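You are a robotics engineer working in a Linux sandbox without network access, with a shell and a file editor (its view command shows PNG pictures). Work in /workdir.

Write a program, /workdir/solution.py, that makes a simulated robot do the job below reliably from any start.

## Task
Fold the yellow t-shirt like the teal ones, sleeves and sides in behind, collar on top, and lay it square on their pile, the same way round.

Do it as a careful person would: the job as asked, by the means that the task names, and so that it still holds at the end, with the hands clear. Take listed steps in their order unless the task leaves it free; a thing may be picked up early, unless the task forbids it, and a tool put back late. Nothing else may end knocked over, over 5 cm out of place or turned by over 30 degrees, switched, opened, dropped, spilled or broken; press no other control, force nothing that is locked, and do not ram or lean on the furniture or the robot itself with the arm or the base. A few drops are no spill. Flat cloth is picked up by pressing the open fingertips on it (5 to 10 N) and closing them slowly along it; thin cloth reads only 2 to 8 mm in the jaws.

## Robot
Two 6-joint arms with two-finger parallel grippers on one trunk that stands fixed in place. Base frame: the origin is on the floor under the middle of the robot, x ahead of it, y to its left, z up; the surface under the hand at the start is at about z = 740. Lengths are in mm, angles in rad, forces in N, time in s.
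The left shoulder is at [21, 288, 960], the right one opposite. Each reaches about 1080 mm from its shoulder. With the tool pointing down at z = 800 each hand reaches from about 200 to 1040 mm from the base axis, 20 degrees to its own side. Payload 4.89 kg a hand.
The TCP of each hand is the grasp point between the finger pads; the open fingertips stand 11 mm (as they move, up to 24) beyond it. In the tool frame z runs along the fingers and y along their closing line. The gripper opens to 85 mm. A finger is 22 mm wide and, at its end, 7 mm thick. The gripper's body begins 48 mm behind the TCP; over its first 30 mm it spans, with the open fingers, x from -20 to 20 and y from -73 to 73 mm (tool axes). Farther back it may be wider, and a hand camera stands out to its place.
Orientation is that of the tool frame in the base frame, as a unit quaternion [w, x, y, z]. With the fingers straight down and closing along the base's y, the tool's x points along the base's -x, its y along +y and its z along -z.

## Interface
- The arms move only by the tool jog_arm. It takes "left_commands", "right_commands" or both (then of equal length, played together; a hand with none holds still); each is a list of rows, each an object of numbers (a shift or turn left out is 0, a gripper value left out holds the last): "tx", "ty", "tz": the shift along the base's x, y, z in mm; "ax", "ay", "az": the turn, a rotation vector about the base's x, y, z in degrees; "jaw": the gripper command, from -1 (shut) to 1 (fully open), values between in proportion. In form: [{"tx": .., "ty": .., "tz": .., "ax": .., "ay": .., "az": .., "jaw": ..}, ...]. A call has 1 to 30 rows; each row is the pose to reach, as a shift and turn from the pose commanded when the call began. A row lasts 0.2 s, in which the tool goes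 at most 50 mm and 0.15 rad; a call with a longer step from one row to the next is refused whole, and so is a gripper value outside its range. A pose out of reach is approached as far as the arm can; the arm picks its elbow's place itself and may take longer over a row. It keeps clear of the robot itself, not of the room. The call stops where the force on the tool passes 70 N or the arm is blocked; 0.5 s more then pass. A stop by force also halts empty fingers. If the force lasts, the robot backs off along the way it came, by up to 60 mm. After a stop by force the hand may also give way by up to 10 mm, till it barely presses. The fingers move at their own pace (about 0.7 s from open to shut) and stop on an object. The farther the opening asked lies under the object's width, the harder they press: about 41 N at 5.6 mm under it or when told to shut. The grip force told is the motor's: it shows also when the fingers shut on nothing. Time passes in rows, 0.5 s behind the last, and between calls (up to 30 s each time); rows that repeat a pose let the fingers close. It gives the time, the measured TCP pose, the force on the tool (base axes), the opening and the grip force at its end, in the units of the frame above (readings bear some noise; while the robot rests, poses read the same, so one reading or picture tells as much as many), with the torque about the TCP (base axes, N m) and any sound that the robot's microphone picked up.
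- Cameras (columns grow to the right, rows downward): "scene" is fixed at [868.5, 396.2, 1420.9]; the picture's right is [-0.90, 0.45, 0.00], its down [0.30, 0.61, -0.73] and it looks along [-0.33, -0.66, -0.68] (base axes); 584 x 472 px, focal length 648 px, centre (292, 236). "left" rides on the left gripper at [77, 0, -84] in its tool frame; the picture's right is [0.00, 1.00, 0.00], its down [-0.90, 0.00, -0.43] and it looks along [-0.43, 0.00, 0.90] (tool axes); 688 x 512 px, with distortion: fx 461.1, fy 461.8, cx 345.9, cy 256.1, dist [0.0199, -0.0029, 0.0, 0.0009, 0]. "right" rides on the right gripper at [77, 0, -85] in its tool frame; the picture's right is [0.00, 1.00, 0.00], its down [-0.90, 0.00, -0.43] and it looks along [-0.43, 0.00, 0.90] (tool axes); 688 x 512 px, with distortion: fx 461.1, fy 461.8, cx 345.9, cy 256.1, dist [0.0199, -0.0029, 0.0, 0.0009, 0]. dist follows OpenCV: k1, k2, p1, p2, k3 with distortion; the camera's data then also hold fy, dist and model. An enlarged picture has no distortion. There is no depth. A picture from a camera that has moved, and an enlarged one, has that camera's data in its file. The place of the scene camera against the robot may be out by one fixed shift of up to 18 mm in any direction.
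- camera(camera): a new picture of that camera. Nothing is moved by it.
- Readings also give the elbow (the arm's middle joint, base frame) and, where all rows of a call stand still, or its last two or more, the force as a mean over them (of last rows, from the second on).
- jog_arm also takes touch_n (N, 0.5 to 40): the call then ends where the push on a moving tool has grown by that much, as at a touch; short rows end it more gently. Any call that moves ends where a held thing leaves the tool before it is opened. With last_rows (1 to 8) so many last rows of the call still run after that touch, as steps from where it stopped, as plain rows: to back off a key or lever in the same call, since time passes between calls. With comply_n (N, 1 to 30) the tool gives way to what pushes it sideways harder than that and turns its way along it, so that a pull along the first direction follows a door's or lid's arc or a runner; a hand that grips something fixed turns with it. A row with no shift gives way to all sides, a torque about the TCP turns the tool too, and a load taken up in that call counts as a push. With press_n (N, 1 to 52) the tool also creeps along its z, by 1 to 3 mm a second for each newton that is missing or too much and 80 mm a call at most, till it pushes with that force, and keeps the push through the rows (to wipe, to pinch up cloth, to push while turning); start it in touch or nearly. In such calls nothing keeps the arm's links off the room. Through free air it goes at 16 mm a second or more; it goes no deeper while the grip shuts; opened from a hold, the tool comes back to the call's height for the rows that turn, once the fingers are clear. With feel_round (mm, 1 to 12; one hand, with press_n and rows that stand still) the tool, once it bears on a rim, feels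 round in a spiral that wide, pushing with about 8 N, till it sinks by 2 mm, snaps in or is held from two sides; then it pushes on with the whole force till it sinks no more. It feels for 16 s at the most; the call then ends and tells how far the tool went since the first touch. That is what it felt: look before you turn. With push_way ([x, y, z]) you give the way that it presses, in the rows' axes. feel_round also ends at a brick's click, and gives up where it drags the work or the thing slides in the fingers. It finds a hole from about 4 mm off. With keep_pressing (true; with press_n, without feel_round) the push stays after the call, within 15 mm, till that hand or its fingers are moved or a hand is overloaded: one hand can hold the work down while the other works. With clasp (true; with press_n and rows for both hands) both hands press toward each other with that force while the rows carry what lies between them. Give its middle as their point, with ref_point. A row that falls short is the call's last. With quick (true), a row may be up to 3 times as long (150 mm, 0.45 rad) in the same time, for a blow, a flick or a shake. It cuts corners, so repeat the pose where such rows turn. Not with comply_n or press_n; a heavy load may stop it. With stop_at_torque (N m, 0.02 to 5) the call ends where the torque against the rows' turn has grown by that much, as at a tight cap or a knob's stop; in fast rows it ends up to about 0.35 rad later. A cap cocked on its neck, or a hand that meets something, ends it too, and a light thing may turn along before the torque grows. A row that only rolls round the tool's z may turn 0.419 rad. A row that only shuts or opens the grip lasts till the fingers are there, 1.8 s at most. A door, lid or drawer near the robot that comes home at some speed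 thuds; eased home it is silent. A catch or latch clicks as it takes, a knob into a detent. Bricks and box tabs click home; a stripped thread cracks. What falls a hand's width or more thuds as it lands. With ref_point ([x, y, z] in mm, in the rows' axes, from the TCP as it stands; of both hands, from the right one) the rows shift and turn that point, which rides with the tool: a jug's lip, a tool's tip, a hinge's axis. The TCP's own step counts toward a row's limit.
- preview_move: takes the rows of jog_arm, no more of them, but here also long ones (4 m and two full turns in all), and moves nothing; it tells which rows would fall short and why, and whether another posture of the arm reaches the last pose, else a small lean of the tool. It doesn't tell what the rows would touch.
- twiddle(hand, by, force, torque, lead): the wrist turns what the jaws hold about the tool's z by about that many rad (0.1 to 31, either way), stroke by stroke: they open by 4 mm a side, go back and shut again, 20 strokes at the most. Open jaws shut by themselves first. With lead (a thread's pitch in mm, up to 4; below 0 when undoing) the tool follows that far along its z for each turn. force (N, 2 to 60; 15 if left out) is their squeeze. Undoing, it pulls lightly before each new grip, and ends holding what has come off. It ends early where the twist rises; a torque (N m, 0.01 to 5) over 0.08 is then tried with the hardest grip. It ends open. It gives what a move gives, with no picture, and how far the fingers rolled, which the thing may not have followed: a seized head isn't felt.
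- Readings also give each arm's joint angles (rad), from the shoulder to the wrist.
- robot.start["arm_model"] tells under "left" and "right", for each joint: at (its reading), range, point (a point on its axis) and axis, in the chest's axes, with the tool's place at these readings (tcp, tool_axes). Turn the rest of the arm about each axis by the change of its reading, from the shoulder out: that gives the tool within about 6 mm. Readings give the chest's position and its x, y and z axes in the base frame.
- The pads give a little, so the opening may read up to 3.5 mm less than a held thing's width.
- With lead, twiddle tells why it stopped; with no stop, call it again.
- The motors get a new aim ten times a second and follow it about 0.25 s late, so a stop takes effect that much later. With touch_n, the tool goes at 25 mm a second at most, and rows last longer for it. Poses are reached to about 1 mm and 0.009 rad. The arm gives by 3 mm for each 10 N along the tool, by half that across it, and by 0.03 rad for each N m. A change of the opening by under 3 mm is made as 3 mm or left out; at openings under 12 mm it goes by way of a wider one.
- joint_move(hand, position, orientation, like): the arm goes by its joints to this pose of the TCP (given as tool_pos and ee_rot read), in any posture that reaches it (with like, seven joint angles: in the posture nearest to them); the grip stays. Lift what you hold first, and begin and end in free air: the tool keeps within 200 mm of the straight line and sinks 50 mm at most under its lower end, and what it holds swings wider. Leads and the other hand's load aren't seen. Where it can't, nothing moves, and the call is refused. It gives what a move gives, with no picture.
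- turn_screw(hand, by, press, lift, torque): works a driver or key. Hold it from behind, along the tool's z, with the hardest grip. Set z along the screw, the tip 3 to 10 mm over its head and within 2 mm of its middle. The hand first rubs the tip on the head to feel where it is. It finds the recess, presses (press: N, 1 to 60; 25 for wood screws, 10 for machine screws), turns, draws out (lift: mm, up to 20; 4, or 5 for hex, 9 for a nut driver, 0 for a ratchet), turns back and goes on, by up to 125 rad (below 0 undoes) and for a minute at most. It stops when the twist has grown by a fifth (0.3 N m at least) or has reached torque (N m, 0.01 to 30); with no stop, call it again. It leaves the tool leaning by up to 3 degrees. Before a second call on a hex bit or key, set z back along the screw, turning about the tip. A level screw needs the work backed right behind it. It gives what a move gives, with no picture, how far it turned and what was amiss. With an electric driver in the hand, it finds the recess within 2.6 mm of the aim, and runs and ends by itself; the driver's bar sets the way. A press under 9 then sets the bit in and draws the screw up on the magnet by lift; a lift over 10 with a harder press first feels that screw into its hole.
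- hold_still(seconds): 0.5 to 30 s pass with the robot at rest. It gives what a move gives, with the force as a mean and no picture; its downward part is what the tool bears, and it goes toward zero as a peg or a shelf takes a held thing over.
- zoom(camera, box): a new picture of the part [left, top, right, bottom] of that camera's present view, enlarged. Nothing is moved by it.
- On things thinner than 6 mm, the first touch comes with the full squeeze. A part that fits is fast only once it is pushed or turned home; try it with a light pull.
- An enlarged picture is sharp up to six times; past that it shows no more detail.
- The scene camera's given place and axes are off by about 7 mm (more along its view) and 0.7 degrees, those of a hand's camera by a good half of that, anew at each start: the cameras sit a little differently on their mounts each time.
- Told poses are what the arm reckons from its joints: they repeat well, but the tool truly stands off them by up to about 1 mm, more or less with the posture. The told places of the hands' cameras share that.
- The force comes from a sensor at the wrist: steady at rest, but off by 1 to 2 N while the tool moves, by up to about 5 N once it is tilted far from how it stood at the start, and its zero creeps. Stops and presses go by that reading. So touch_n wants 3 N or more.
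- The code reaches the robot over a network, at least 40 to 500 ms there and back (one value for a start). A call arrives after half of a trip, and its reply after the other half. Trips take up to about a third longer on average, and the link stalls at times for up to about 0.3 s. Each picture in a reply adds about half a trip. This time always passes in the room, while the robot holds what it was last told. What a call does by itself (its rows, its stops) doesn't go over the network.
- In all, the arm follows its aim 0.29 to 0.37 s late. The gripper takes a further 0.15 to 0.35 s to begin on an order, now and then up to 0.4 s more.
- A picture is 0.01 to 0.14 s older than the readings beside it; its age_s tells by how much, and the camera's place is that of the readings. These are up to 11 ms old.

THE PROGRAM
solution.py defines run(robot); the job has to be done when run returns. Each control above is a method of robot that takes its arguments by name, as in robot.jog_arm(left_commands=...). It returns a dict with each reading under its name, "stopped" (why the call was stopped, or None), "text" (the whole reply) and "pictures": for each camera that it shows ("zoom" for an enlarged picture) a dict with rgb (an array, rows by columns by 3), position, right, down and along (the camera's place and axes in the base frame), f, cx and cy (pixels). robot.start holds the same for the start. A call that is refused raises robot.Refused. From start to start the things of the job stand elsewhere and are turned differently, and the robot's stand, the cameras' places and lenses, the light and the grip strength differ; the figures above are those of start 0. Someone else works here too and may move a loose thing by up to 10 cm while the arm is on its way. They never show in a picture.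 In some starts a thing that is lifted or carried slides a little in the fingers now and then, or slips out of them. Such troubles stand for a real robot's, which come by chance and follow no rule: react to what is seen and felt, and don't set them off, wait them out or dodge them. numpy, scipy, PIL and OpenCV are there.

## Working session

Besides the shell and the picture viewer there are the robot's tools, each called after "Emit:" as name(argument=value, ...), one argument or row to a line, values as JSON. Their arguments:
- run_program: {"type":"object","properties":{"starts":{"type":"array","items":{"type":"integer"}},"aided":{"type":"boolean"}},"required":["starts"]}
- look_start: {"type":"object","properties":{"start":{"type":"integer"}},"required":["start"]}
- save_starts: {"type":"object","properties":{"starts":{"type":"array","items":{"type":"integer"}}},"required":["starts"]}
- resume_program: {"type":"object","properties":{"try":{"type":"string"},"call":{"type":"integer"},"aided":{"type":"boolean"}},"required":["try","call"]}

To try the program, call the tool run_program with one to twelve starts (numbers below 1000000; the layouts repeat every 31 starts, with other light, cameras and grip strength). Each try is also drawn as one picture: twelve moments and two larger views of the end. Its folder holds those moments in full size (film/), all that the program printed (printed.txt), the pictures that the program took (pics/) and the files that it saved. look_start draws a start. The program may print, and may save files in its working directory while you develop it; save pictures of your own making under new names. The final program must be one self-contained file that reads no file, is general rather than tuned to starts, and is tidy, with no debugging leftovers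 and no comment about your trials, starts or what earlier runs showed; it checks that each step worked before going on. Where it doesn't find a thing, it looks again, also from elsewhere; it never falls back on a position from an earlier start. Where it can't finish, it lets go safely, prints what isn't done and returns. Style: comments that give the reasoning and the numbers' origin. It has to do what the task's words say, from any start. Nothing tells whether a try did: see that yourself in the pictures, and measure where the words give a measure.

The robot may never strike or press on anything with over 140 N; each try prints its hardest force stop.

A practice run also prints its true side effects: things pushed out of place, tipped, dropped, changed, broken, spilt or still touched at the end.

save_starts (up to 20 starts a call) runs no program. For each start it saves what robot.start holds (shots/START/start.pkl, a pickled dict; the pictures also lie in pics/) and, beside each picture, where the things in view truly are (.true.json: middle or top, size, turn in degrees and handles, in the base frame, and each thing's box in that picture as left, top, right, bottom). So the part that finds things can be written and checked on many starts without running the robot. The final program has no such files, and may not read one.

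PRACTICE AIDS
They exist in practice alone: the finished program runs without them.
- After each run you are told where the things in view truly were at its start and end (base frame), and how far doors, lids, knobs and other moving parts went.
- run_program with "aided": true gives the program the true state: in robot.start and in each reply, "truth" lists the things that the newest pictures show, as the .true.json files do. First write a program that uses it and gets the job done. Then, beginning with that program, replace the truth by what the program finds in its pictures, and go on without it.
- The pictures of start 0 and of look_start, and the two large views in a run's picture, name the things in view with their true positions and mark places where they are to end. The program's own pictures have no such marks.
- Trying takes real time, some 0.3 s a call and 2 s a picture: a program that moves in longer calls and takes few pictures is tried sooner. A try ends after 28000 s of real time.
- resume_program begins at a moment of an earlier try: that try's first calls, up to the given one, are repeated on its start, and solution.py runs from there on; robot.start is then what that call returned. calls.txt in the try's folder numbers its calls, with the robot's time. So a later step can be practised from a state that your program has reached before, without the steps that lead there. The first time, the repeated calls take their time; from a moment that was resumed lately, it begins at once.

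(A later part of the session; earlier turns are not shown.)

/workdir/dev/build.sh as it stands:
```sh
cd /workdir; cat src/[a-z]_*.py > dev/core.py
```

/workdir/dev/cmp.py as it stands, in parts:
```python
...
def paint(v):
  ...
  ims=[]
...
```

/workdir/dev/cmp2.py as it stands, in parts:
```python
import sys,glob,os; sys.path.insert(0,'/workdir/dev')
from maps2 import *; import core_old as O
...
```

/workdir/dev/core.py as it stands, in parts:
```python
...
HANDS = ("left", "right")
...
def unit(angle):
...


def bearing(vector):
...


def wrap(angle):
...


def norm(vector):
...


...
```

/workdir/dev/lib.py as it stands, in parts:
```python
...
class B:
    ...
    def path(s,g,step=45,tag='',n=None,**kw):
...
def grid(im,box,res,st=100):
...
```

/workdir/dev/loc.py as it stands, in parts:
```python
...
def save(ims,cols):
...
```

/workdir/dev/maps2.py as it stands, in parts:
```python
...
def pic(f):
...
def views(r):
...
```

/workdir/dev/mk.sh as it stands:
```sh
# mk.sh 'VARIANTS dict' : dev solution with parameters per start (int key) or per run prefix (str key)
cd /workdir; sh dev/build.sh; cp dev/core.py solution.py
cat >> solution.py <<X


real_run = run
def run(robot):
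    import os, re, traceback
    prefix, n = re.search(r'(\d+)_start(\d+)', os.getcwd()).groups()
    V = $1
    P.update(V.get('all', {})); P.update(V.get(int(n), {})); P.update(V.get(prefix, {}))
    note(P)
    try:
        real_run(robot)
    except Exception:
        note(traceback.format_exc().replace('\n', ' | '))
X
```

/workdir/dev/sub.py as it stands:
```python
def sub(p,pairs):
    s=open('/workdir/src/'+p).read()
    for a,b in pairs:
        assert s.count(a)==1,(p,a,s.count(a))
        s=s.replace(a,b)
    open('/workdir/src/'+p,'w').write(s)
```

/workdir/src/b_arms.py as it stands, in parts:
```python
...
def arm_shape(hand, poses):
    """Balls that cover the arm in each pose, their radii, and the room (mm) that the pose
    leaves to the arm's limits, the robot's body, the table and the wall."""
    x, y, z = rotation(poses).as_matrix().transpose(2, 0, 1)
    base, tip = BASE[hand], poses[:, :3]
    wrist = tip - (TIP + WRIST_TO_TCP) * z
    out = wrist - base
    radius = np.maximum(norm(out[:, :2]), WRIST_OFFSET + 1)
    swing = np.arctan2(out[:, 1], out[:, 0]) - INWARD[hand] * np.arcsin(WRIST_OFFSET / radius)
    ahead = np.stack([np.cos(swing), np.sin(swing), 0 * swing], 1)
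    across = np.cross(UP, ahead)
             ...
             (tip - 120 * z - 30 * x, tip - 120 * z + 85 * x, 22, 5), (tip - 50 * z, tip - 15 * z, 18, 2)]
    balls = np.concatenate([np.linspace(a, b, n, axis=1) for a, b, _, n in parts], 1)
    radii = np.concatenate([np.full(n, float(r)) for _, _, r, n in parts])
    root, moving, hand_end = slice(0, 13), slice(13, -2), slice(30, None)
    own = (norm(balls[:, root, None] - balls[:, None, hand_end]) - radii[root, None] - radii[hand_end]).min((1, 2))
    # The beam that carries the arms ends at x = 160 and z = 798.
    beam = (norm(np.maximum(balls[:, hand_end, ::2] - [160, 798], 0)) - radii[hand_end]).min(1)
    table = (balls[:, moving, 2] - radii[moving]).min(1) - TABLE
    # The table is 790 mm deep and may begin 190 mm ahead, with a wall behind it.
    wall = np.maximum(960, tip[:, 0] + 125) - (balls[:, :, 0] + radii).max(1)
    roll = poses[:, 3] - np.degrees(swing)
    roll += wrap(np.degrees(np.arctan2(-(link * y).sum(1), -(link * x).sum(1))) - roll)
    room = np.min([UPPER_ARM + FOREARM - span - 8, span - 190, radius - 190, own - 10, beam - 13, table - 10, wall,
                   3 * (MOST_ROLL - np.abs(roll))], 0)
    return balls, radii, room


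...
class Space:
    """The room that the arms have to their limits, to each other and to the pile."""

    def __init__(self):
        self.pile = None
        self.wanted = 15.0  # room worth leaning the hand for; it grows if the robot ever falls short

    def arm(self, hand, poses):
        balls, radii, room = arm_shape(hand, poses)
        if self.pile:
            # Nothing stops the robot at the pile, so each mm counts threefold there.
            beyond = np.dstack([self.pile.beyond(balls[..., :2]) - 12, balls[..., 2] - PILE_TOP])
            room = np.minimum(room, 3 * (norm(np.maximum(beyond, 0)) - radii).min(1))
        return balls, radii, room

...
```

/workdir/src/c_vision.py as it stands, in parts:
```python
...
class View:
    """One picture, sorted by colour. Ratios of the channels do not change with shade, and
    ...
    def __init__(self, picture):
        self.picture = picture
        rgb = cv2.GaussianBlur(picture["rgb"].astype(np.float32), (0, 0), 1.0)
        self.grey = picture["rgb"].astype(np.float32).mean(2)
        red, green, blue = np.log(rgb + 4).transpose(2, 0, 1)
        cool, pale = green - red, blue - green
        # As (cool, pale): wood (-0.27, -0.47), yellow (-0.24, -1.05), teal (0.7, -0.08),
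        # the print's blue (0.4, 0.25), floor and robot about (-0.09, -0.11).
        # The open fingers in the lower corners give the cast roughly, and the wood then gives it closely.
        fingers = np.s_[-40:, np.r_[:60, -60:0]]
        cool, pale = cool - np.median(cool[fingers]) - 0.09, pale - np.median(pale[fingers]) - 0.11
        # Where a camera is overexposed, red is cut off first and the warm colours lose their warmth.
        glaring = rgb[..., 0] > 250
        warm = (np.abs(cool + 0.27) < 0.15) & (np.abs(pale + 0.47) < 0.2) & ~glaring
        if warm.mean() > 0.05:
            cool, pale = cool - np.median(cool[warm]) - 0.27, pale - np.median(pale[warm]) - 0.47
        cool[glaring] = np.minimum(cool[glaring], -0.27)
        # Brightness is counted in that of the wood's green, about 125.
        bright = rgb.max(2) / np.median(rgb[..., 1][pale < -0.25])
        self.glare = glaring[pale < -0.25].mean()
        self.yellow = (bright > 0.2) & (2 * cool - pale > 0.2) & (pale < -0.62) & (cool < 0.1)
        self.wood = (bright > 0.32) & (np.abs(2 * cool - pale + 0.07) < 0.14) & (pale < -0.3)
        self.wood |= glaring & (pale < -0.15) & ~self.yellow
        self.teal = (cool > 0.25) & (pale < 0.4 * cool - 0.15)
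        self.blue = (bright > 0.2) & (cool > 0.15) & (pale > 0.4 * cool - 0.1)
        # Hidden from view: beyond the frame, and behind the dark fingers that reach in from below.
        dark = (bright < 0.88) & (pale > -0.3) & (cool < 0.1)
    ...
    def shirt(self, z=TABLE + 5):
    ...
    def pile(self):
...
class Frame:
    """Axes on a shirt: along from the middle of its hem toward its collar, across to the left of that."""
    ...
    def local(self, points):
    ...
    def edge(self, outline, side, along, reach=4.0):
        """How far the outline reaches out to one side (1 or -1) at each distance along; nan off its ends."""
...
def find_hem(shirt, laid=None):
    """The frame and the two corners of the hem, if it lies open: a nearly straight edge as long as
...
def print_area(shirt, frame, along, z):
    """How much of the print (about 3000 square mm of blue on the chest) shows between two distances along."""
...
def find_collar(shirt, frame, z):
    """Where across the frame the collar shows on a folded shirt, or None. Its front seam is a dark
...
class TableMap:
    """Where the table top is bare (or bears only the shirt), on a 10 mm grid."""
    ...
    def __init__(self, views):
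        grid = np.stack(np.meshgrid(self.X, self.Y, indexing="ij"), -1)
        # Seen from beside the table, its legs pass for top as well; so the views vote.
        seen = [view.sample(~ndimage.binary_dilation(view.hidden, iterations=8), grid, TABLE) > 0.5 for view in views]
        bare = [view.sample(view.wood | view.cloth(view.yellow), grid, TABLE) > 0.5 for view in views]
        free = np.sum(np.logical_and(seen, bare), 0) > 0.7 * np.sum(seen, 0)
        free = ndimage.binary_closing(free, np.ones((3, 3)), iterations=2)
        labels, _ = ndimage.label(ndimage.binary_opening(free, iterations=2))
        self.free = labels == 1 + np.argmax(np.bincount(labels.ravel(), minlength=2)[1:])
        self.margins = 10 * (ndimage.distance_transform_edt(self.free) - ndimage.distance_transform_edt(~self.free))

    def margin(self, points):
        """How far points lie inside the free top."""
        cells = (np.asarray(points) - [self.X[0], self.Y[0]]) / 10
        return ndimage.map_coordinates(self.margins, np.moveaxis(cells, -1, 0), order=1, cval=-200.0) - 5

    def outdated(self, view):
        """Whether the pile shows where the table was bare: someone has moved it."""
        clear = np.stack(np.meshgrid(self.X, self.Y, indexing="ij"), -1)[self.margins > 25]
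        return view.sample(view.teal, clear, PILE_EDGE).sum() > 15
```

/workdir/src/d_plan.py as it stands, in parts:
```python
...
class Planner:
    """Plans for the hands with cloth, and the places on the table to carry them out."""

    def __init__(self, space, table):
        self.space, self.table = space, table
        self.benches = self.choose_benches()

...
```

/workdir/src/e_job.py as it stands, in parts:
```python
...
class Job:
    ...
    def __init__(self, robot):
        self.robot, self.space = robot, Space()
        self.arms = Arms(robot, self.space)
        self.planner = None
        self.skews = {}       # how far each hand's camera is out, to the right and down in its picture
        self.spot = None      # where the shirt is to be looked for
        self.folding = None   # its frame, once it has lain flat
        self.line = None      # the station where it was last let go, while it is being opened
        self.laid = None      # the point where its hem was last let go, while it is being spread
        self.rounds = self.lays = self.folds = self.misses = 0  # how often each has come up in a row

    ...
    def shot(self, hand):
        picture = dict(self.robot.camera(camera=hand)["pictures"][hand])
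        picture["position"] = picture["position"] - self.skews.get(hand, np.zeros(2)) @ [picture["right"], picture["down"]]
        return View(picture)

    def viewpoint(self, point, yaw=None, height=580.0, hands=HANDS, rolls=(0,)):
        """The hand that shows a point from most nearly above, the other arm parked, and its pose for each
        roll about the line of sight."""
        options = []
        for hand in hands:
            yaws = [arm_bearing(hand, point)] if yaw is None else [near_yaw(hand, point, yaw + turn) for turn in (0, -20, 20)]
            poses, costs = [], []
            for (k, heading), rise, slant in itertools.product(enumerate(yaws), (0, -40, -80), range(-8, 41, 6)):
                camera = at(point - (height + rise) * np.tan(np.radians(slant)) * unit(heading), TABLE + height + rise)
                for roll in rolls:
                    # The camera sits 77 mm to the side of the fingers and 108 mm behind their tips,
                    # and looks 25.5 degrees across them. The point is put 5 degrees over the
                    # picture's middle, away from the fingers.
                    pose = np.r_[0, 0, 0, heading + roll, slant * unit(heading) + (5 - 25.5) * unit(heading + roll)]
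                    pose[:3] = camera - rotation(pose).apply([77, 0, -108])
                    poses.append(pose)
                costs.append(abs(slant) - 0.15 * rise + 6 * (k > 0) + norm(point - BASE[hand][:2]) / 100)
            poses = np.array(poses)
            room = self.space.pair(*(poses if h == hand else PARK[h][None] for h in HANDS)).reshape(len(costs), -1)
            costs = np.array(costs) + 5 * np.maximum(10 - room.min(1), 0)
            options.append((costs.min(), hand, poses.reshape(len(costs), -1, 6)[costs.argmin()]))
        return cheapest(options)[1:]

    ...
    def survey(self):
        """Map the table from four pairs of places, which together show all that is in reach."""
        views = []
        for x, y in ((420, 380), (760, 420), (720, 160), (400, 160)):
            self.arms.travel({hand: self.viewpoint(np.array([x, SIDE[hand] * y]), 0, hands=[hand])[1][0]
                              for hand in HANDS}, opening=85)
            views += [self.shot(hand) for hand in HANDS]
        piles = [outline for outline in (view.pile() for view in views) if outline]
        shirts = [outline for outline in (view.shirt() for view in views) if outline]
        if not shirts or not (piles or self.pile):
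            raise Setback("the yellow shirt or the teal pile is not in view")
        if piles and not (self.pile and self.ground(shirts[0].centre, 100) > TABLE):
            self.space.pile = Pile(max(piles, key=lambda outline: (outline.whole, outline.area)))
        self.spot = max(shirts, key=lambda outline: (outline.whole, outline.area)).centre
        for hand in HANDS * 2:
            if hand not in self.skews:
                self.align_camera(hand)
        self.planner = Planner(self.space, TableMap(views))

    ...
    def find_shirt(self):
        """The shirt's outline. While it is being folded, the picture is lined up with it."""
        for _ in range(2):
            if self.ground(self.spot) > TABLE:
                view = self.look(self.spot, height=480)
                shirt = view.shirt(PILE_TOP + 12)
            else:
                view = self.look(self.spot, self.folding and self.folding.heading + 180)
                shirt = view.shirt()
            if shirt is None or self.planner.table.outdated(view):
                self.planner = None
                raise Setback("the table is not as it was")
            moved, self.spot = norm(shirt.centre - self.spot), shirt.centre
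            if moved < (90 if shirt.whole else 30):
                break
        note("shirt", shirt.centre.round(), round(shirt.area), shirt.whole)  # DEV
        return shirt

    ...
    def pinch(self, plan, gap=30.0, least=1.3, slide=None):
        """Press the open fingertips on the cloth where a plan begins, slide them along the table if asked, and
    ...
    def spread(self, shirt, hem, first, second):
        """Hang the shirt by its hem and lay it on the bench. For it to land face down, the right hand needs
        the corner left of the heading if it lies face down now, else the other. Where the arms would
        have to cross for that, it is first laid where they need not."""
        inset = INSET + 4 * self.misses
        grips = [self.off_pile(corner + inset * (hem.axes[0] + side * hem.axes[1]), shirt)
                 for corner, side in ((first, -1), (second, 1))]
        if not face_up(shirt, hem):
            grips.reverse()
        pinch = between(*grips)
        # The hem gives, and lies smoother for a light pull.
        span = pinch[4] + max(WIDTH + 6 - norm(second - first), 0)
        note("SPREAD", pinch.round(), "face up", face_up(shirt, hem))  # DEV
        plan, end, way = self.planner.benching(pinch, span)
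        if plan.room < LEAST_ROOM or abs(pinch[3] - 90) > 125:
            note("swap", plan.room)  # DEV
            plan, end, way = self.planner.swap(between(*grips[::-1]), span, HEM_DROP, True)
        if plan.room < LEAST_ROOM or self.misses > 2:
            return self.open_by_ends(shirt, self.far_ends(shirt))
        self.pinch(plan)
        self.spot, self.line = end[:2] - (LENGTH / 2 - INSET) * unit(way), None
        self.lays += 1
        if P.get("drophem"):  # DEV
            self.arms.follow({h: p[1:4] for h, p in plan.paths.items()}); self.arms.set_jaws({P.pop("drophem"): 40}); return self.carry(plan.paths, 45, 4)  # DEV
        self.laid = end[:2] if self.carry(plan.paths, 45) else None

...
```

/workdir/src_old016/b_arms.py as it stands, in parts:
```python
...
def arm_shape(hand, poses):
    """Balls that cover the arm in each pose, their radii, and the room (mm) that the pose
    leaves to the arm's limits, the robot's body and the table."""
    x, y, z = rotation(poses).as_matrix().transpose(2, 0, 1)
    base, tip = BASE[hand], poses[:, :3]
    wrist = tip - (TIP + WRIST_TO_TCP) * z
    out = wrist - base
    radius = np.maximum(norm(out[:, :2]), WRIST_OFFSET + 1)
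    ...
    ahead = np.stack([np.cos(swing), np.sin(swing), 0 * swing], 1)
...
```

View /tmp/a.png

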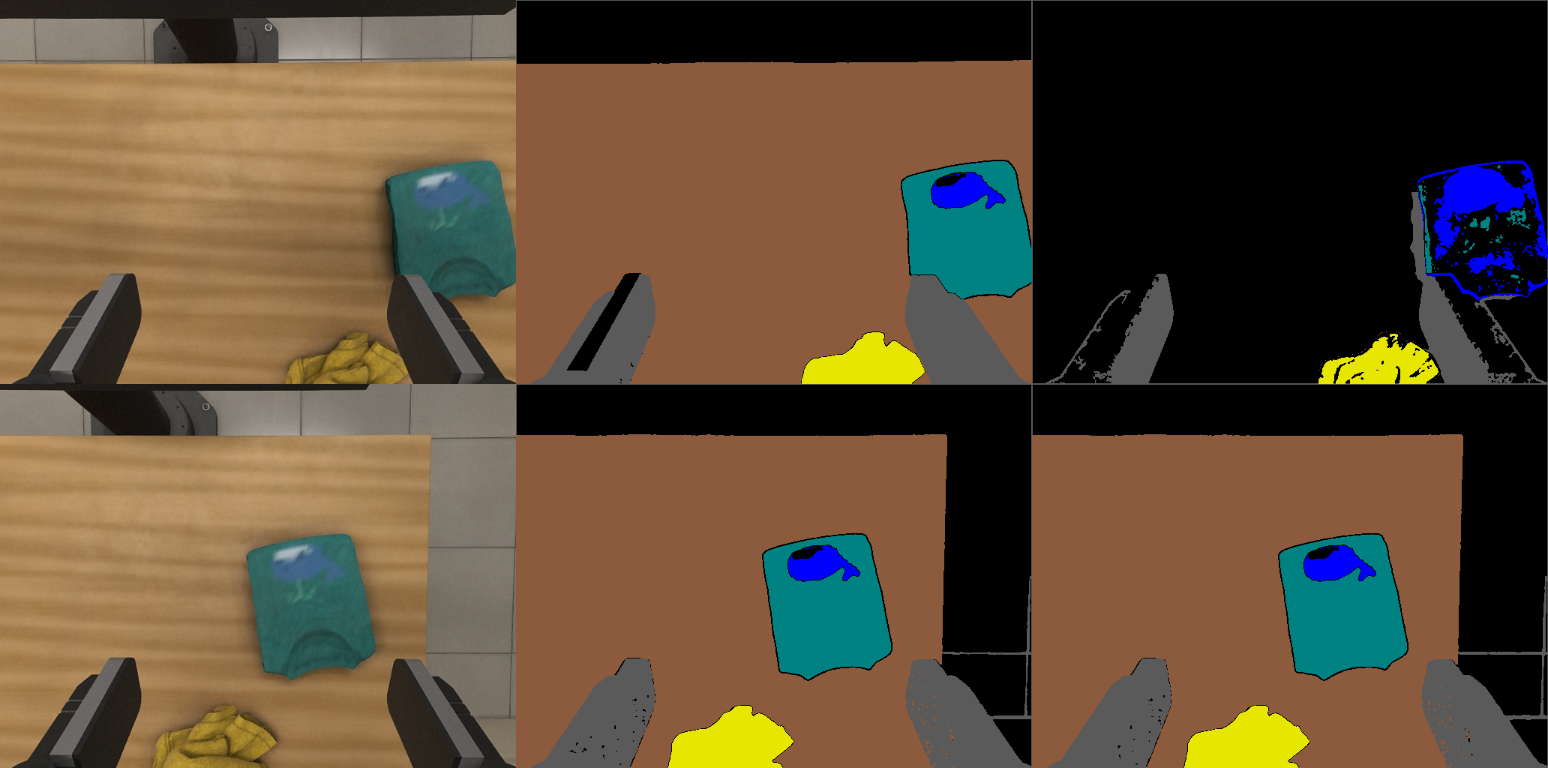

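```bash
cd /workdir; cat > /tmp/ed.py <<'E'
import sys; sys.path.insert(0,'/workdir/dev')
from sub import sub
s=open('/workdir/src/c_vision.py').read()
a=s.index('        # The open fingers in the lower corners'); b=s.index('        cool[glaring] = ')
s=s[:a]+'''        # Where a camera is overexposed, red is cut off first and the warm colours lose their warmth.
        glaring = rgb[..., 0] > 250
        # A cast shifts all colours by up to 0.2; the wood is sought that widely, then closely.
        for reach in (0.3, 0.15):
            warm = (np.abs(cool + 0.27) < reach) & (np.abs(pale + 0.47) < 0.2) & ~glaring
            if warm.mean() > 0.05:
                cool, pale = cool - np.median(cool[warm]) - 0.27, pale - np.median(pale[warm]) - 0.47
'''+s[b:]
open('/workdir/src/c_vision.py','w').write(s)
E
python /tmp/ed.py; sh dev/build.sh; python dev/cmp2.py | awk '$2!="map" || $3>60 || $4>60'; cat > dev/cmp3.py <<'E'
import sys,glob,os; sys.path.insert(0,'/workdir/dev')
from maps2 import *; import core_old as O
A=[]
for f in glob.glob('/workdir/shots/*/pics/000_*t.png'):
    p=pic(f); a,b=O.View(p),View(p); A.append((round((a.wood&~b.wood).mean(),3),round((b.wood&~a.wood).mean(),3),round((a.yellow^b.yellow).mean(),4),round(b.glare,2),f[15:]))
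for c in range(4): print(*[' '.join(map(str,x)) for x in sorted(A,key=lambda x:-x[c])[:4]],sep='\n',end='\n\n')
E
python dev/cmp3.py
```

```text
028_start380/pics/003_left.png pile False True 35976 35971 0.0
028_start384 map 110 10 0.01
029_start399 map 76 0 0.08
029_start402 map 144 0 0.02
030_start418 map 89 34 0.01
030_start430/pics/034_right.png shirt True True 28463 29042 0.2
030_start430/pics/038_right.png shirt True True 28475 29014 0.3
030_start430/pics/042_right.png shirt True True 28446 29095 0.3
030_start430 map 0 6301 0.0
030_start431 map 102 70 0.0
0.009 0.001 0.0 0.0 1080/pics/000_right.png
0.006 0.001 0.0001 0.0 1011/pics/000_right.png
0.005 0.001 0.0 0.0 0/pics/000_right.png
0.004 0.56 0.0036 0.95 1095/pics/000_right.png

0.004 0.56 0.0036 0.95 1095/pics/000_right.png
0.0 0.013 0.0 0.0 1027/pics/000_right.png
0.0 0.012 0.0 0.0 1032/pics/000_left.png
0.0 0.011 0.0 0.0 1041/pics/000_left.png

0.004 0.56 0.0036 0.95 1095/pics/000_right.png
0.0 0.0 0.0002 0.0 1019/pics/000_left.png
0.0 0.0 0.0002 0.0 7/pics/000_left.png
0.0 0.0 0.0001 0.0 23/pics/000_right.png

0.004 0.56 0.0036 0.95 1095/pics/000_right.png
0.0 0.0 0.0 0.02 13/pics/000_right.png
0.0 0.0 0.0 0.01 1000/pics/000_right.png
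0.0 0.0 0.0001 0.01 18/pics/000_left.png
```

```bash
cd /workdir; cat > dev/glare.py <<'E'
import sys,glob,re,os; sys.path.insert(0,'/workdir/dev')
from loc import *; from data import PILE; import core
N=[]; core.note=lambda *a:N.append(a)
def gain(p,level,tint=(1,1,1)):
    v=View(p); g=level/np.median(p['rgb'][...,1][v.wood]); q=dict(p); q['rgb']=np.clip(p['rgb']*g*np.array(tint),0,255).astype(np.uint8); return q
ims=[]
for r in sorted(glob.glob('/workdir/runs/030*'))[:9]:
    n=int(r.split('start')[1]); L=open(r+'/log.txt').read().split('\n')
    Q=[(f,pic(f)) for f in sorted(glob.glob(r+'/pics/*t.png'))[10:24]]
    Q=[(f,p,View(p).shirt(),View(p).shirt(794)) for f,p in Q]; Q=[q for q in Q if q[2]]
    done=set()
    for i,l in enumerate(L):
        if l.startswith('shirt'): c=np.array(re.findall(r'-?\d+',l)[:3],float)
        k=l.split(' ')[0]
        if k in ('SPREAD','RESULT') and k not in done:
            done.add(k); on=k=='RESULT'; f,p,*o=min(Q,key=lambda q:abs(q[2+on].area-c[2])+100*norm(q[2+on].centre-c[:2]))
            if abs(o[on].area-c[2])>200: continue
            out=[]
            for q in (p,gain(p,200),gain(p,245),gain(p,270),gain(p,65)):
                v=View(q); N.clear()
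                if on:
                    x,y,a=PILE[n%31]; sh=v.shirt(794); out.append((round(sh.area),find_collar(sh,Frame(np.array([x,y])-110*unit(a+90),a+90),802),round(print_area(sh,Frame(np.array([x,y])-110*unit(a+90),a+90),(0,110),802))))
                else:
                    sh=v.shirt(); h=find_hem(sh); out.append((round(sh.area),h and round(max(a[3]['seam'] for a in N),2),h and round(print_area(sh,h[0],(170,310),744))))
            print(n,k,*[tuple(x if x is None else float(x) for x in o) for o in out])
E
python dev/glare.py | sed 's/\.0\([,)]\)/\1/g; s/0000[0-9]*//g; s/9999[0-9]*//g'
```

```text
403 SPREAD (104288, 0.18, 2684) (104434, 0.14, 2799) (97030, 0.05, 2926) (95238, 0.03, 2921) (104236, 0.18, 2721)
408 SPREAD (102868, 0.17, 2610) (102925, 0.11, 2741) (96303, 0.05, 2647) (95509, 0.02, 2677) (102736, 0.17, 2546)
409 SPREAD (100352, 0.14, 2501) (100125, 0.1, 2636) (93728, 0.03, 2693) (92027, 0.02, 2625) (100181, 0.14, 2437)
412 SPREAD (101964, 0.11, 2266) (95864, 0.07, 2286) (95274, 0.02, 2170) (94146, 0.01, 2179) (101800, 0.11, 2109)
415 SPREAD (103277, 0.15, 2438) (103211, 0.1, 2592) (97493, 0.07, 2327) (96856, 0.01, 2299) (103065, 0.17, 2377)
418 SPREAD (103681, 0.17, 2706) (103486, 0.11, 2889) (98166, 0.07, 2778) (97207, 0.02, 2772) (103627, 0.17, 2678)
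418 RESULT (38635, 10, 2497) (38442, 10, 2584) (37862, 10, 2584) (36871, None, 2003) (38544, 10, 2454)
423 SPREAD (100982, 0.18, 2499) (100775, 0.10, 2661) (124733, None, None) (136713, None, None) (100765, 0.18, 2401)
423 RESULT (40902, -2, 2495) (40831, -2, 2607) (41589, -2, 1803) (41412, -2, 104) (40834, -2, 2409)
427 SPREAD (102188, 0.10, 2427) (102040, 0.07, 2610) (95893, 0.02, 2451) (94843, 0.01, 2493) (102057, 0.11, 2335)
```

```bash
cd /workdir; python - <<'E'
import sys; sys.path.insert(0,'/workdir/dev')
from cmp import *
def gain(p,level,tint=(1,1,1)):
    v=View(p); g=level/np.median(p['rgb'][...,1][v.wood]); q=dict(p); q['rgb']=np.clip(p['rgb']*g*np.array(tint),0,255).astype(np.uint8); return q
ims=[]
for n in (423,403):
    fs=sorted(glob.glob(f'/workdir/runs/030_start{n}/pics/*t.png'))[10:24]
    f=[f for f in fs if (s:=View(pic(f)).shirt()) and 100000<s.area<110000][0]; p=gain(pic(f),245); v=View(p)
    ims.append(np.hstack([p['rgb'][...,::-1],paint(v)])); print(v.glare,np.median(p['rgb'][View(pic(f)).yellow],0),np.median(p['rgb'][View(pic(f)).wood],0))
save(ims,1)
E
```

```text
0.7468731215610117 [255. 255.  87.] [255. 245. 144.]
0.963869084998707 [255. 255.  97.] [255. 245. 165.]
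```

View /tmp/a.png

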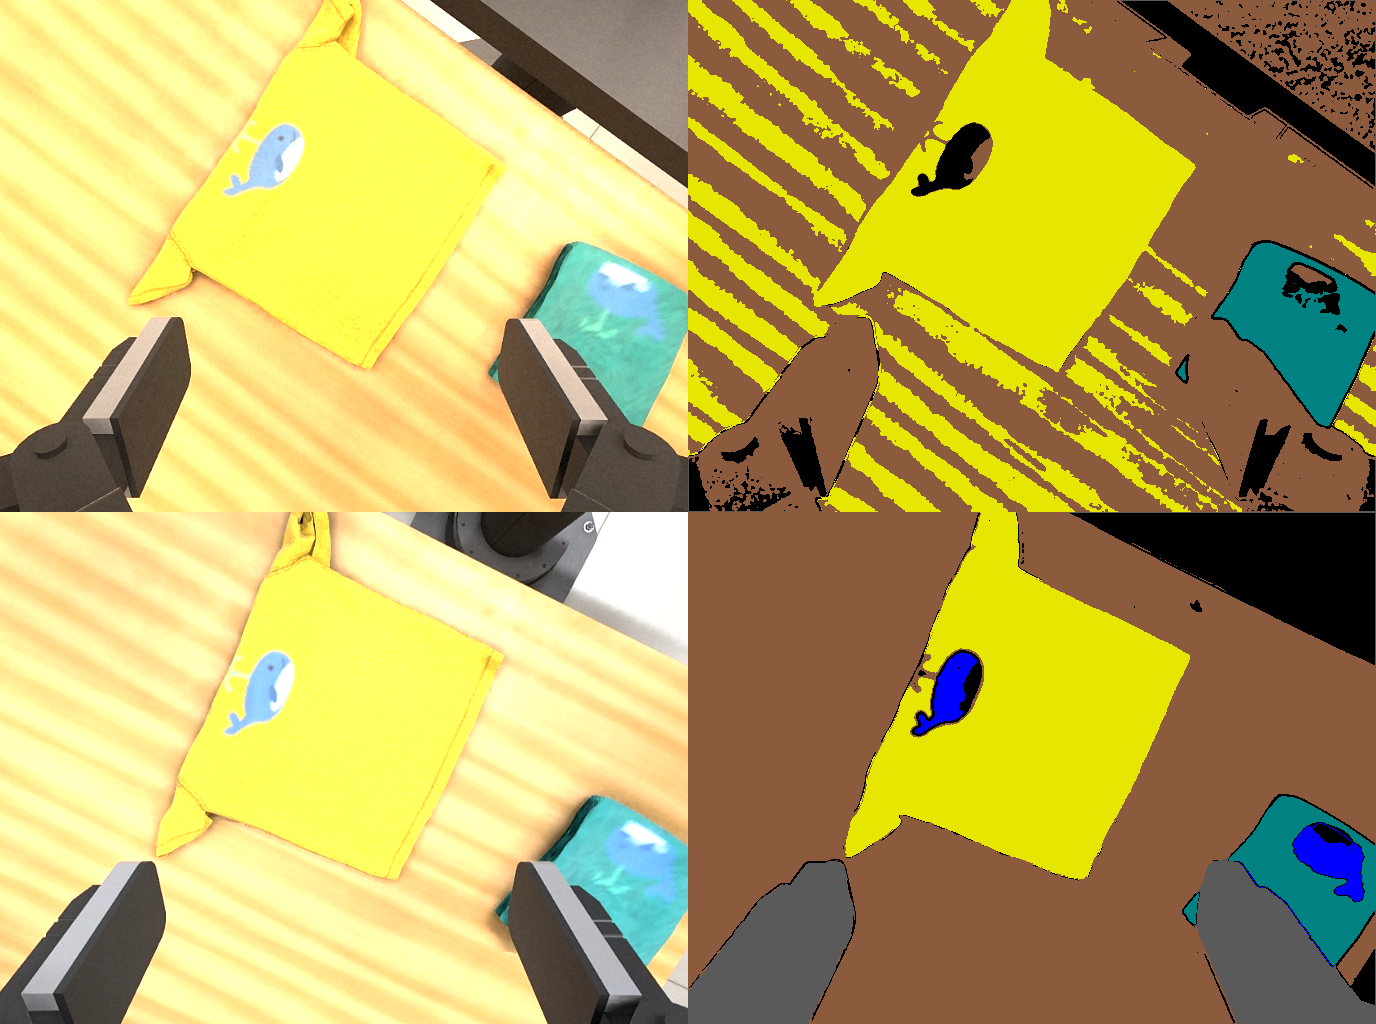

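```bash
cd /workdir; cat > /tmp/ed.py <<'E'
import sys; sys.path.insert(0,'/workdir/dev')
from sub import sub
s=open('/workdir/src/c_vision.py').read()
a=s.index('        # Where a camera is overexposed'); b=s.index('        # Brightness is counted')
s=s[:a]+'''        # A cast shifts all colours by up to 0.2, so the wood is sought that widely first.
        # Where overexposure cuts off red, the colour can only be taken as warm.
        glaring = rgb[..., 0] > 250
        for reach in (0.3, 0.15):
            cool[glaring] = -0.27
            warm = (np.abs(cool + 0.27) < reach) & (np.abs(pale + 0.47) < 0.2)
            if warm.mean() > 0.05:
                cool, pale = cool - np.median(cool[warm]) - 0.27, pale - np.median(pale[warm]) - 0.47
'''+s[b:]
open('/workdir/src/c_vision.py','w').write(s)
sub('c_vision.py',[
('''    def margin(self, points):
        """How far points lie inside the free top."""
        cells = (np.asarray(points) - [self.X[0], self.Y[0]]) / 10
        return ndimage.map_coordinates(self.margins, np.moveaxis(cells, -1, 0), order=1, cval=-200.0) - 5
''','''        # A wall runs along the table's far side, more than 750 mm ahead; things on the table hide parts of that edge.
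        hull = cv2.fillConvexPoly(np.zeros(free.shape, np.uint8), cv2.convexHull(np.argwhere(self.free)[:, ::-1]), 1)
        self.margins, self.clearances = (10 * (ndimage.distance_transform_edt(cells) - ndimage.distance_transform_edt(~cells))
                                         for cells in (self.free, (hull > 0) | (self.X < 750)[:, None]))

    def read(self, distances, points):
        cells = (np.asarray(points) - [self.X[0], self.Y[0]]) / 10
        return ndimage.map_coordinates(distances, np.moveaxis(cells, -1, 0), order=1, mode="nearest") - 5

    def margin(self, points):
        """How far points lie inside the free top."""
        return self.read(self.margins, points)

    def clearance(self, points):
        """How far points are from the wall."""
        return self.read(self.clearances, points)
'''),
('''        self.margins = 10 * (ndimage.distance_transform_edt(self.free) - ndimage.distance_transform_edt(~self.free))

''',''),
])
sub('b_arms.py',[
('''    # The table is 790 mm deep and may begin 190 mm ahead, with a wall behind it.
    wall = np.maximum(960, tip[:, 0] + 125) - (balls[:, :, 0] + radii).max(1)
''',''),
("table - 10, wall,\n","table - 10,\n"),
("leaves to the arm's limits, the robot's body, the table and the wall.","leaves to the arm's limits, the robot's body and the table."),
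('''    """The room that the arms have to their limits, to each other and to the pile."""

    def __init__(self):
        self.pile = None
''','''    """The room that the arms have to their limits, to each other, to the pile and to the wall."""

    def __init__(self):
        self.pile = self.table = None
'''),
('''        if self.pile:
            # Nothing stops the robot at the pile, so each mm counts threefold there.
''','''        # The robot does not keep clear of the wall or the pile by itself, so each mm counts threefold there.
        if self.table:
            room = np.minimum(room, 3 * (self.table.clearance(balls[..., :2]) - radii - 8).min(1))
        if self.pile:
'''),
])
sub('d_plan.py',[('''    def __init__(self, space, table):
        self.space, self.table = space, table
''','''    def __init__(self, space):
        self.space, self.table = space, space.table
''')])
sub('e_job.py',[
('''        self.skews = {}       # how far each hand's camera is out, to the right and down in its picture
''','''        self.skews = {}       # how far each hand's camera is out, to the right and down in its picture
        self.glares = {}      # and how much of its last picture was overexposed
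'''),
('''        return View(picture)
''','''        view = View(picture)
        self.glares[hand] = view.glare
        return view
'''),
('''            options.append((costs.min(), hand,''','''            # Seams do not show in a picture that is mostly overexposed.
            options.append((costs.min() + 40 * (self.glares.get(hand, 0) > 0.6), hand,'''),
('''        for hand in HANDS * 2:
''','''        self.space.table = TableMap(views)
        for hand in HANDS * 2:
'''),
("Planner(self.space, TableMap(views))","Planner(self.space)"),
("self.planner.table.outdated","self.space.table.outdated"),
("abs(pinch[3] - 90) > 125","abs(pinch[3] - 90) > 118"),
])
E
python /tmp/ed.py; sh dev/build.sh; python dev/glare.py | sed 's/\.0\([,)]\)/\1/g; s/0000[0-9]*//g; s/9999[0-9]*//g'; python dev/cmp2.py | awk '$2!="map" || $3>60 || $4>60'; grep -n "3 \* (MOST_ROLL" -B3 src/b_arms.py
```

```text
403 SPREAD (104288, 0.18, 2684) (105191, 0.14, 2964) (104206, 0.07, 2916) (98621, 0.03, 330) (104236, 0.18, 2721)
408 SPREAD (102868, 0.17, 2610) (102994, 0.11, 2677) (97224, 0.07, 2658) (97477, 0.03, 2642) (102736, 0.17, 2546)
409 SPREAD (100352, 0.14, 2501) (100786, 0.10, 2698) (94506, 0.02, 2712) (94137, 0.02, 906) (100181, 0.14, 2437)
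412 SPREAD (101964, 0.11, 2266) (96405, 0.07, 2183) (95917, 0.03, 2170) (96043, 0.01, 542) (101800, 0.11, 2109)
415 SPREAD (103277, 0.15, 2438) (102913, 0.1, 2303) (97637, 0.07, 2325) (97684, 0.02, 2303) (103065, 0.17, 2377)
418 SPREAD (103681, 0.17, 2706) (103946, 0.11, 2828) (97924, 0.07, 2761) (97902, 0.02, 2762) (103627, 0.17, 2678)
418 RESULT (38635, 10, 2497) (38663, 10, 2619) (38150, None, 2562) (37605, None, 245) (38544, 10, 2454)
423 SPREAD (100982, 0.18, 2499) (100591, 0.10, 2248) (94889, 0.05, 2222) (94754, 0.02, 2205) (100765, 0.18, 2401)
423 RESULT (40902, -2, 2495) (40550, -2, 2200) (40502, -2, 2202) (40662, -2, 2191) (40834, -2, 2409)
427 SPREAD (102188, 0.10, 2427) (102216, 0.07, 2454) (96326, 0.02, 2455) (96217, 0.01, 2450) (102057, 0.11, 2335)
028_start380/pics/003_left.png pile False True 35976 35971 0.0
028_start384 map 110 10 0.01
029_start399 map 76 0 0.08
029_start402 map 144 0 0.02
030_start418 map 89 34 0.01
030_start430/pics/034_right.png shirt True True 28463 29042 0.2
030_start430/pics/038_right.png shirt True True 28475 29014 0.3
030_start430/pics/042_right.png shirt True True 28446 29095 0.3
030_start430 map 0 6301 0.0
030_start431 map 102 70 0.0
79-    roll = poses[:, 3] - np.degrees(swing)
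80-    roll += wrap(np.degrees(np.arctan2(-(link * y).sum(1), -(link * x).sum(1))) - roll)
81-    room = np.min([UPPER_ARM + FOREARM - span - 8, span - 190, radius - 190, own - 10, beam - 13, table - 10,
82:                   3 * (MOST_ROLL - np.abs(roll))], 0)
```

```bash
cd /workdir; python - <<'E'
import sys; sys.path.insert(0,'/workdir/dev')
from maps2 import *
import time
for r in sorted(glob.glob('/workdir/runs/030*')+glob.glob('/workdir/runs/029*')+glob.glob('/workdir/runs/028*'),key=lambda r:int(r.split('start')[1])%31):
    T=TableMap(views(r)); x=np.arange(700,1290,2.)
    print(int(r.split('start')[1])%31,[int(x[(T.clearance(np.c_[x,0*x+y])>0).sum()-1]) for y in (400,200,0,-200,-400)],end='; ')
E
cd /tmp; (python /workdir/dev/dry.py "range(0,31,2)" "{}" > d0.txt 2>&1 &  python /workdir/dev/dry.py "range(1,31,2)" "{}" > d1.txt 2>&1; wait); cat d0.txt d1.txt | cut -c1-220
```

```text
0 [742, 1122, 1122, 1132, 1132]; 0 [742, 1132, 1132, 1132, 1122]; 1 [742, 972, 972, 972, 972]; 2 [742, 972, 972, 972, 972]; 2 [742, 962, 962, 962, 962]; 3 [742, 1022, 1022, 1022, 1022]; 5 [742, 1022, 1032, 1032, 1032]; 5 [742, 1032, 1042, 1042, 1032]; 6 [982, 982, 982, 982, 922]; 6 [972, 972, 972, 972, 932]; 8 [742, 972, 972, 972, 972]; 9 [1072, 1092, 1092, 1082, 1072]; 9 [1052, 1072, 1082, 1082, 1082]; 10 [952, 972, 972, 962, 962]; 12 [742, 962, 972, 972, 972]; 12 [742, 952, 972, 972, 972]; 14 [1072, 1092, 1092, 1092, 1082]; 15 [1012, 1012, 1012, 1012, 982]; 15 [1022, 1032, 1032, 1022, 982]; 16 [952, 972, 972, 972, 972]; 18 [1032, 1032, 1022, 1022, 992]; 20 [942, 972, 972, 972, 972]; 20 [942, 972, 972, 972, 972]; 21 [1022, 1032, 1032, 1032, 1032]; 22 [742, 1132, 1132, 1132, 1132]; 23 [742, 962, 962, 962, 962]; 24 [1022, 1022, 1022, 1022, 1022]; 25 [1012, 1022, 1022, 1022, 1022];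 26 [1052, 1192, 1192, 1192, 1192]; 26 [1052, 1192, 1192, 1192, 1192]; 27 [972, 972, 972, 972, 942]; 27 [972, 972, 972, 972, 952]; 28 [742, 1022, 1022, 1032, 1022]; 28 [742, 1022, 1022, 1032, 1032]; 29 [952, 972, 972, 972, 962]; 30 [1012, 1012, 1022, 1022, 1022]; 
Still running in the background as job /tmp/bash_jobs.1000/92984151033d (pid 12330).
```

```bash
cd /workdir; kill -- -$(cat /tmp/bash_jobs.1000/92984151033d/pid); cat /tmp/d0.txt /tmp/d1.txt | cut -c1-200; cat > /tmp/ed.py <<'E'
import sys; sys.path.insert(0,'/workdir/dev')
from sub import sub
s=open('/workdir/src/c_vision.py').read()
a=s.index("        # A wall runs along the table's far side"); b=s.index('    def outdated(')
s=s[:a]+'''        self.margins = 10 * (ndimage.distance_transform_edt(self.free) - ndimage.distance_transform_edt(~self.free))
        # A wall stands at the table's far edge. So each long edge that faces away from the robot counts as one.
        rim = cv2.approxPolyDP(cv2.convexHull(grid[self.free].astype(np.float32)), 15, True)[:, 0]
        edges = [(Frame(a, bearing(b - a) - 90), norm(b - a)) for a, b in zip(rim, np.roll(rim, -1, 0))]
        self.walls = [frame for frame, length in edges if length > 300 and abs(wrap(frame.heading)) < 60]

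    def margin(self, points):
        """How far points lie inside the free top."""
        cells = (np.asarray(points) - [self.X[0], self.Y[0]]) / 10
        return ndimage.map_coordinates(self.margins, np.moveaxis(cells, -1, 0), order=1, cval=-200.0) - 5

'''+s[b:]
open('/workdir/src/c_vision.py','w').write(s)
sub('b_arms.py',[('''        if self.table:
            room = np.minimum(room, 3 * (self.table.clearance(balls[..., :2]) - radii - 8).min(1))
''','''        for wall in self.table.walls if self.table else []:
            room = np.minimum(room, -3 * (wall.local(balls[..., :2])[..., 0] + radii + 4).max(1))
''')])
E
python /tmp/ed.py; sh dev/build.sh; python - <<'E'
import sys; sys.path.insert(0,'/workdir/dev')
from maps2 import *
for r in sorted(glob.glob('/workdir/runs/030*')+glob.glob('/workdir/runs/029*')+glob.glob('/workdir/runs/028*')+glob.glob('/workdir/runs/027*'),key=lambda r:int(r.split('start')[1])%31):
    T=TableMap(views(r))
    print(int(r.split('start')[1])%31,[(round(wrap(w.heading),1),round(w.origin@w.axes[0])) for w in T.walls],end='; ')
E
```

```text
0 worst 2 robot s 182 cpu 82 [] [50, 52, 73, 102] 82/14 19/10 [ 820. -140.] 180.0 22/8 (w12:2) 4/13 11/19 60/41
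2 worst 0 robot s 186 cpu 108 [] [66, 71, 79, 82] 53/8 5/14 [720.  40.] 230.0 0/16 11/24 16/18 31/16
4 worst 8 robot s 184 cpu 106 [] [38, 39, 43, 44] 64/14 8/15 [ 720. -220.] 160.0 0/24 0/24 0/27 48/12
6 worst 7 robot s 178 cpu 123 [] [107, 107, 107, 110] 74/17 0/46 [700. -40.] 180.0 0/24 0/24 0/28 206/10
8 worst 4 robot s 188 cpu 106 [] [95, 104, 108, 110] 51/10 70/18 [740.  20.] 230.0 7/14 11/24 19/20 16/14
1 worst 7 robot s 180 cpu 115 [] [91, 93, 112, 119] 51/10 48/18 [ 800. -260.] 170.0 14/19 0/24 65/16 2/14
3 worst 10 robot s 177 cpu 104 [] [42, 53, 56, 67] 62/22 16/18 [ 760. -240.] 170.0 0/24 0/24 34/15 4/13
   LOW -51 ['pinch', 'travel', 'take_best', 'follow'] 12 20 [([768, 145, 932, 65, -1, -6], 124), ([816, -278, 975, 65, -2, -1], 82)]
   LOW -49 ['pinch', 'travel', 'take_best', 'follow'] 13 20 [([791, 107, 924, 69, -1, -6], 94), ([830, -285, 956, 69, -2, -1], 80)]
5 worst -51 robot s 189 cpu 104 [] [145, 161, 166, 186] 94/14 230/9 [720.  40.] 260.0 8/13 (w0:-27) 11/24 122/20 36/15
7 worst 8 robot s 180 cpu 129 [] [31, 37, 38, 46] 51/10 32/12 [ 780. -180.] 170.0 0/24 0/24 5/12 45/15
9 worst 7 robot s 186 cpu 110 [] [67, 78, 90, 93] 66/11 47/13 [ 800. -240.] 170.0 16/14 0/24 57/15 0/22
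0 [(-39.8, 1271), (1.2, 1117)]; 0 [(-39.8, 1264), (-0.6, 1127)]; 1 [(0.0, 970)]; 2 [(-38.4, 1139), (0.0, 970)]; 2 [(-37.2, 1127), (0.0, 960)]; 3 [(-0.6, 1016)]; 5 [(-38.7, 1185), (0.7, 1023)]; 5 [(-5.0, 1061), (0.0, 1040)]; 6 [(-20.2, 1006), (0.0, 980)]; 6 [(-15.6, 1001), (0.7, 967)]; 8 [(-0.6, 967)]; 9 [(-30.0, 1203), (-1.8, 1077)]; 9 [(-30.0, 1217), (0.0, 1070)]; 10 [(-0.6, 966)]; 12 [(0.0, 970)]; 12 [(-0.6, 968)]; 14 [(-31.6, 1219), (-0.6, 1086)]; 15 [(-17.4, 1053), (0.0, 1010)]; 15 [(-20.7, 1060), (0.0, 1020)]; 16 [(-35.1, 1121), (0.0, 970)]; 18 [(-15.9, 1063), (-0.6, 1023)]; 20 [(-36.2, 1117), (-0.6, 966)]; 20 [(-0.9, 969), (1.9, 972)]; 21 [(-31.2, 1130), (1.1, 1021)]; 22 [(0.0, 1130)]; 23 [(-34.2, 1131), (0.0, 960)]; 24 [(-27.8, 1121), (0.0, 1020)]; 25 [(-35.1, 1168), (0.0, 1020)]; 26 [(0.0, 1190), (45.0, 1018)]; 26 [(0.0, 1190), (44.3, 1026)]; 26 [(45.0, 856), (-42.1, 1029)]; 27 [(-21.0, 1013), (0.0, 970)]; 27 [(-17.8, 1015), (0.0, 970)]; 28 [(-3.8, 1049), (1.0, 1024)]; 28 [(0.0, 1020)]; 29 [(-0.6, 966)]; 30 [(-31.2, 1133), (0.0, 1010)]; 
```

```bash
cd /workdir; ls -d runs/027*; python dev/maps2.py "027_start367 030_start412 028_start384 029_start402" 2 3; cd /tmp; (python /workdir/dev/dry.py "[5,26,12,28,22,27,1,23]" "{}" > d0.txt 2>&1 &  python /workdir/dev/dry.py "[2,8,20,16,29,10,6,13]" "{}" > d1.txt 2>&1 &) ; echo
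```

```text
runs/027_start367
```

View /tmp/a.png

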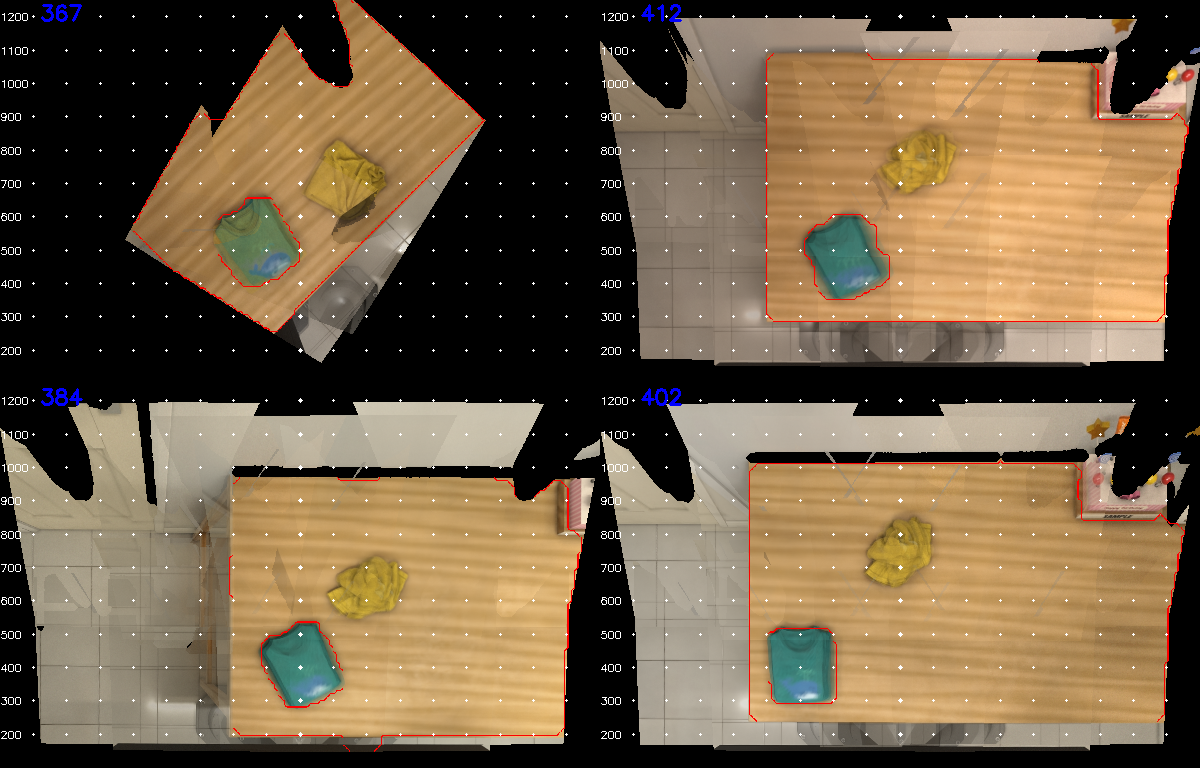

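```bash
sleep 570; cat /tmp/d0.txt /tmp/d1.txt | cut -c1-200
```

```text
5 worst -3 robot s 189 cpu 113 [] [145, 161, 166, 186] 94/14 230/9 [720.  40.] 260.0 8/13 11/24 122/20 36/15
26 worst -4 robot s 199 cpu 82 [] [449, 539, 596, 1075] 134/-2 102/17 [860. 120.] 240.0 108/18 38/22 147/12 46/9
12 worst 10 robot s 187 cpu 122 [] [177, 184, 219, 230] 79/11 202/10 [740.   0.] 250.0 52/14 23/20 118/17 22/12
28 worst -2 robot s 195 cpu 127 [] [246, 262, 265, 267] 51/10 25/17 [ 740. -240.] 190.0 97/14 33/16 72/16 0/41
2 worst 0 robot s 186 cpu 111 [] [66, 71, 79, 82] 53/8 5/14 [720.  40.] 230.0 0/16 11/24 16/18 31/16
8 worst 4 robot s 188 cpu 110 [] [95, 104, 108, 110] 51/10 70/18 [740.  20.] 230.0 7/14 11/24 19/20 16/14
20 worst 6 robot s 178 cpu 118 [] [40, 44, 51, 53] 37/17 18/21 [ 780. -220.] 170.0 0/24 0/24 25/11 30/34
16 worst 6 robot s 181 cpu 119 [] [29, 30, 36, 46] 51/15 6/16 [ 820. -100.] 180.0 21/23 0/19 0/22 45/16
```

```bash
cd /workdir; pkill -f dry.py; sh dev/mk.sh "{'all':dict(steps=24)}"; python -c "import solution"; python -c "print([n%31 for n in [1095,1052,1017,1027,430,1069,441,445,447,451,453,460]])"
```

```text
[10, 29, 25, 4, 27, 15, 7, 11, 13, 17, 19, 26]
```

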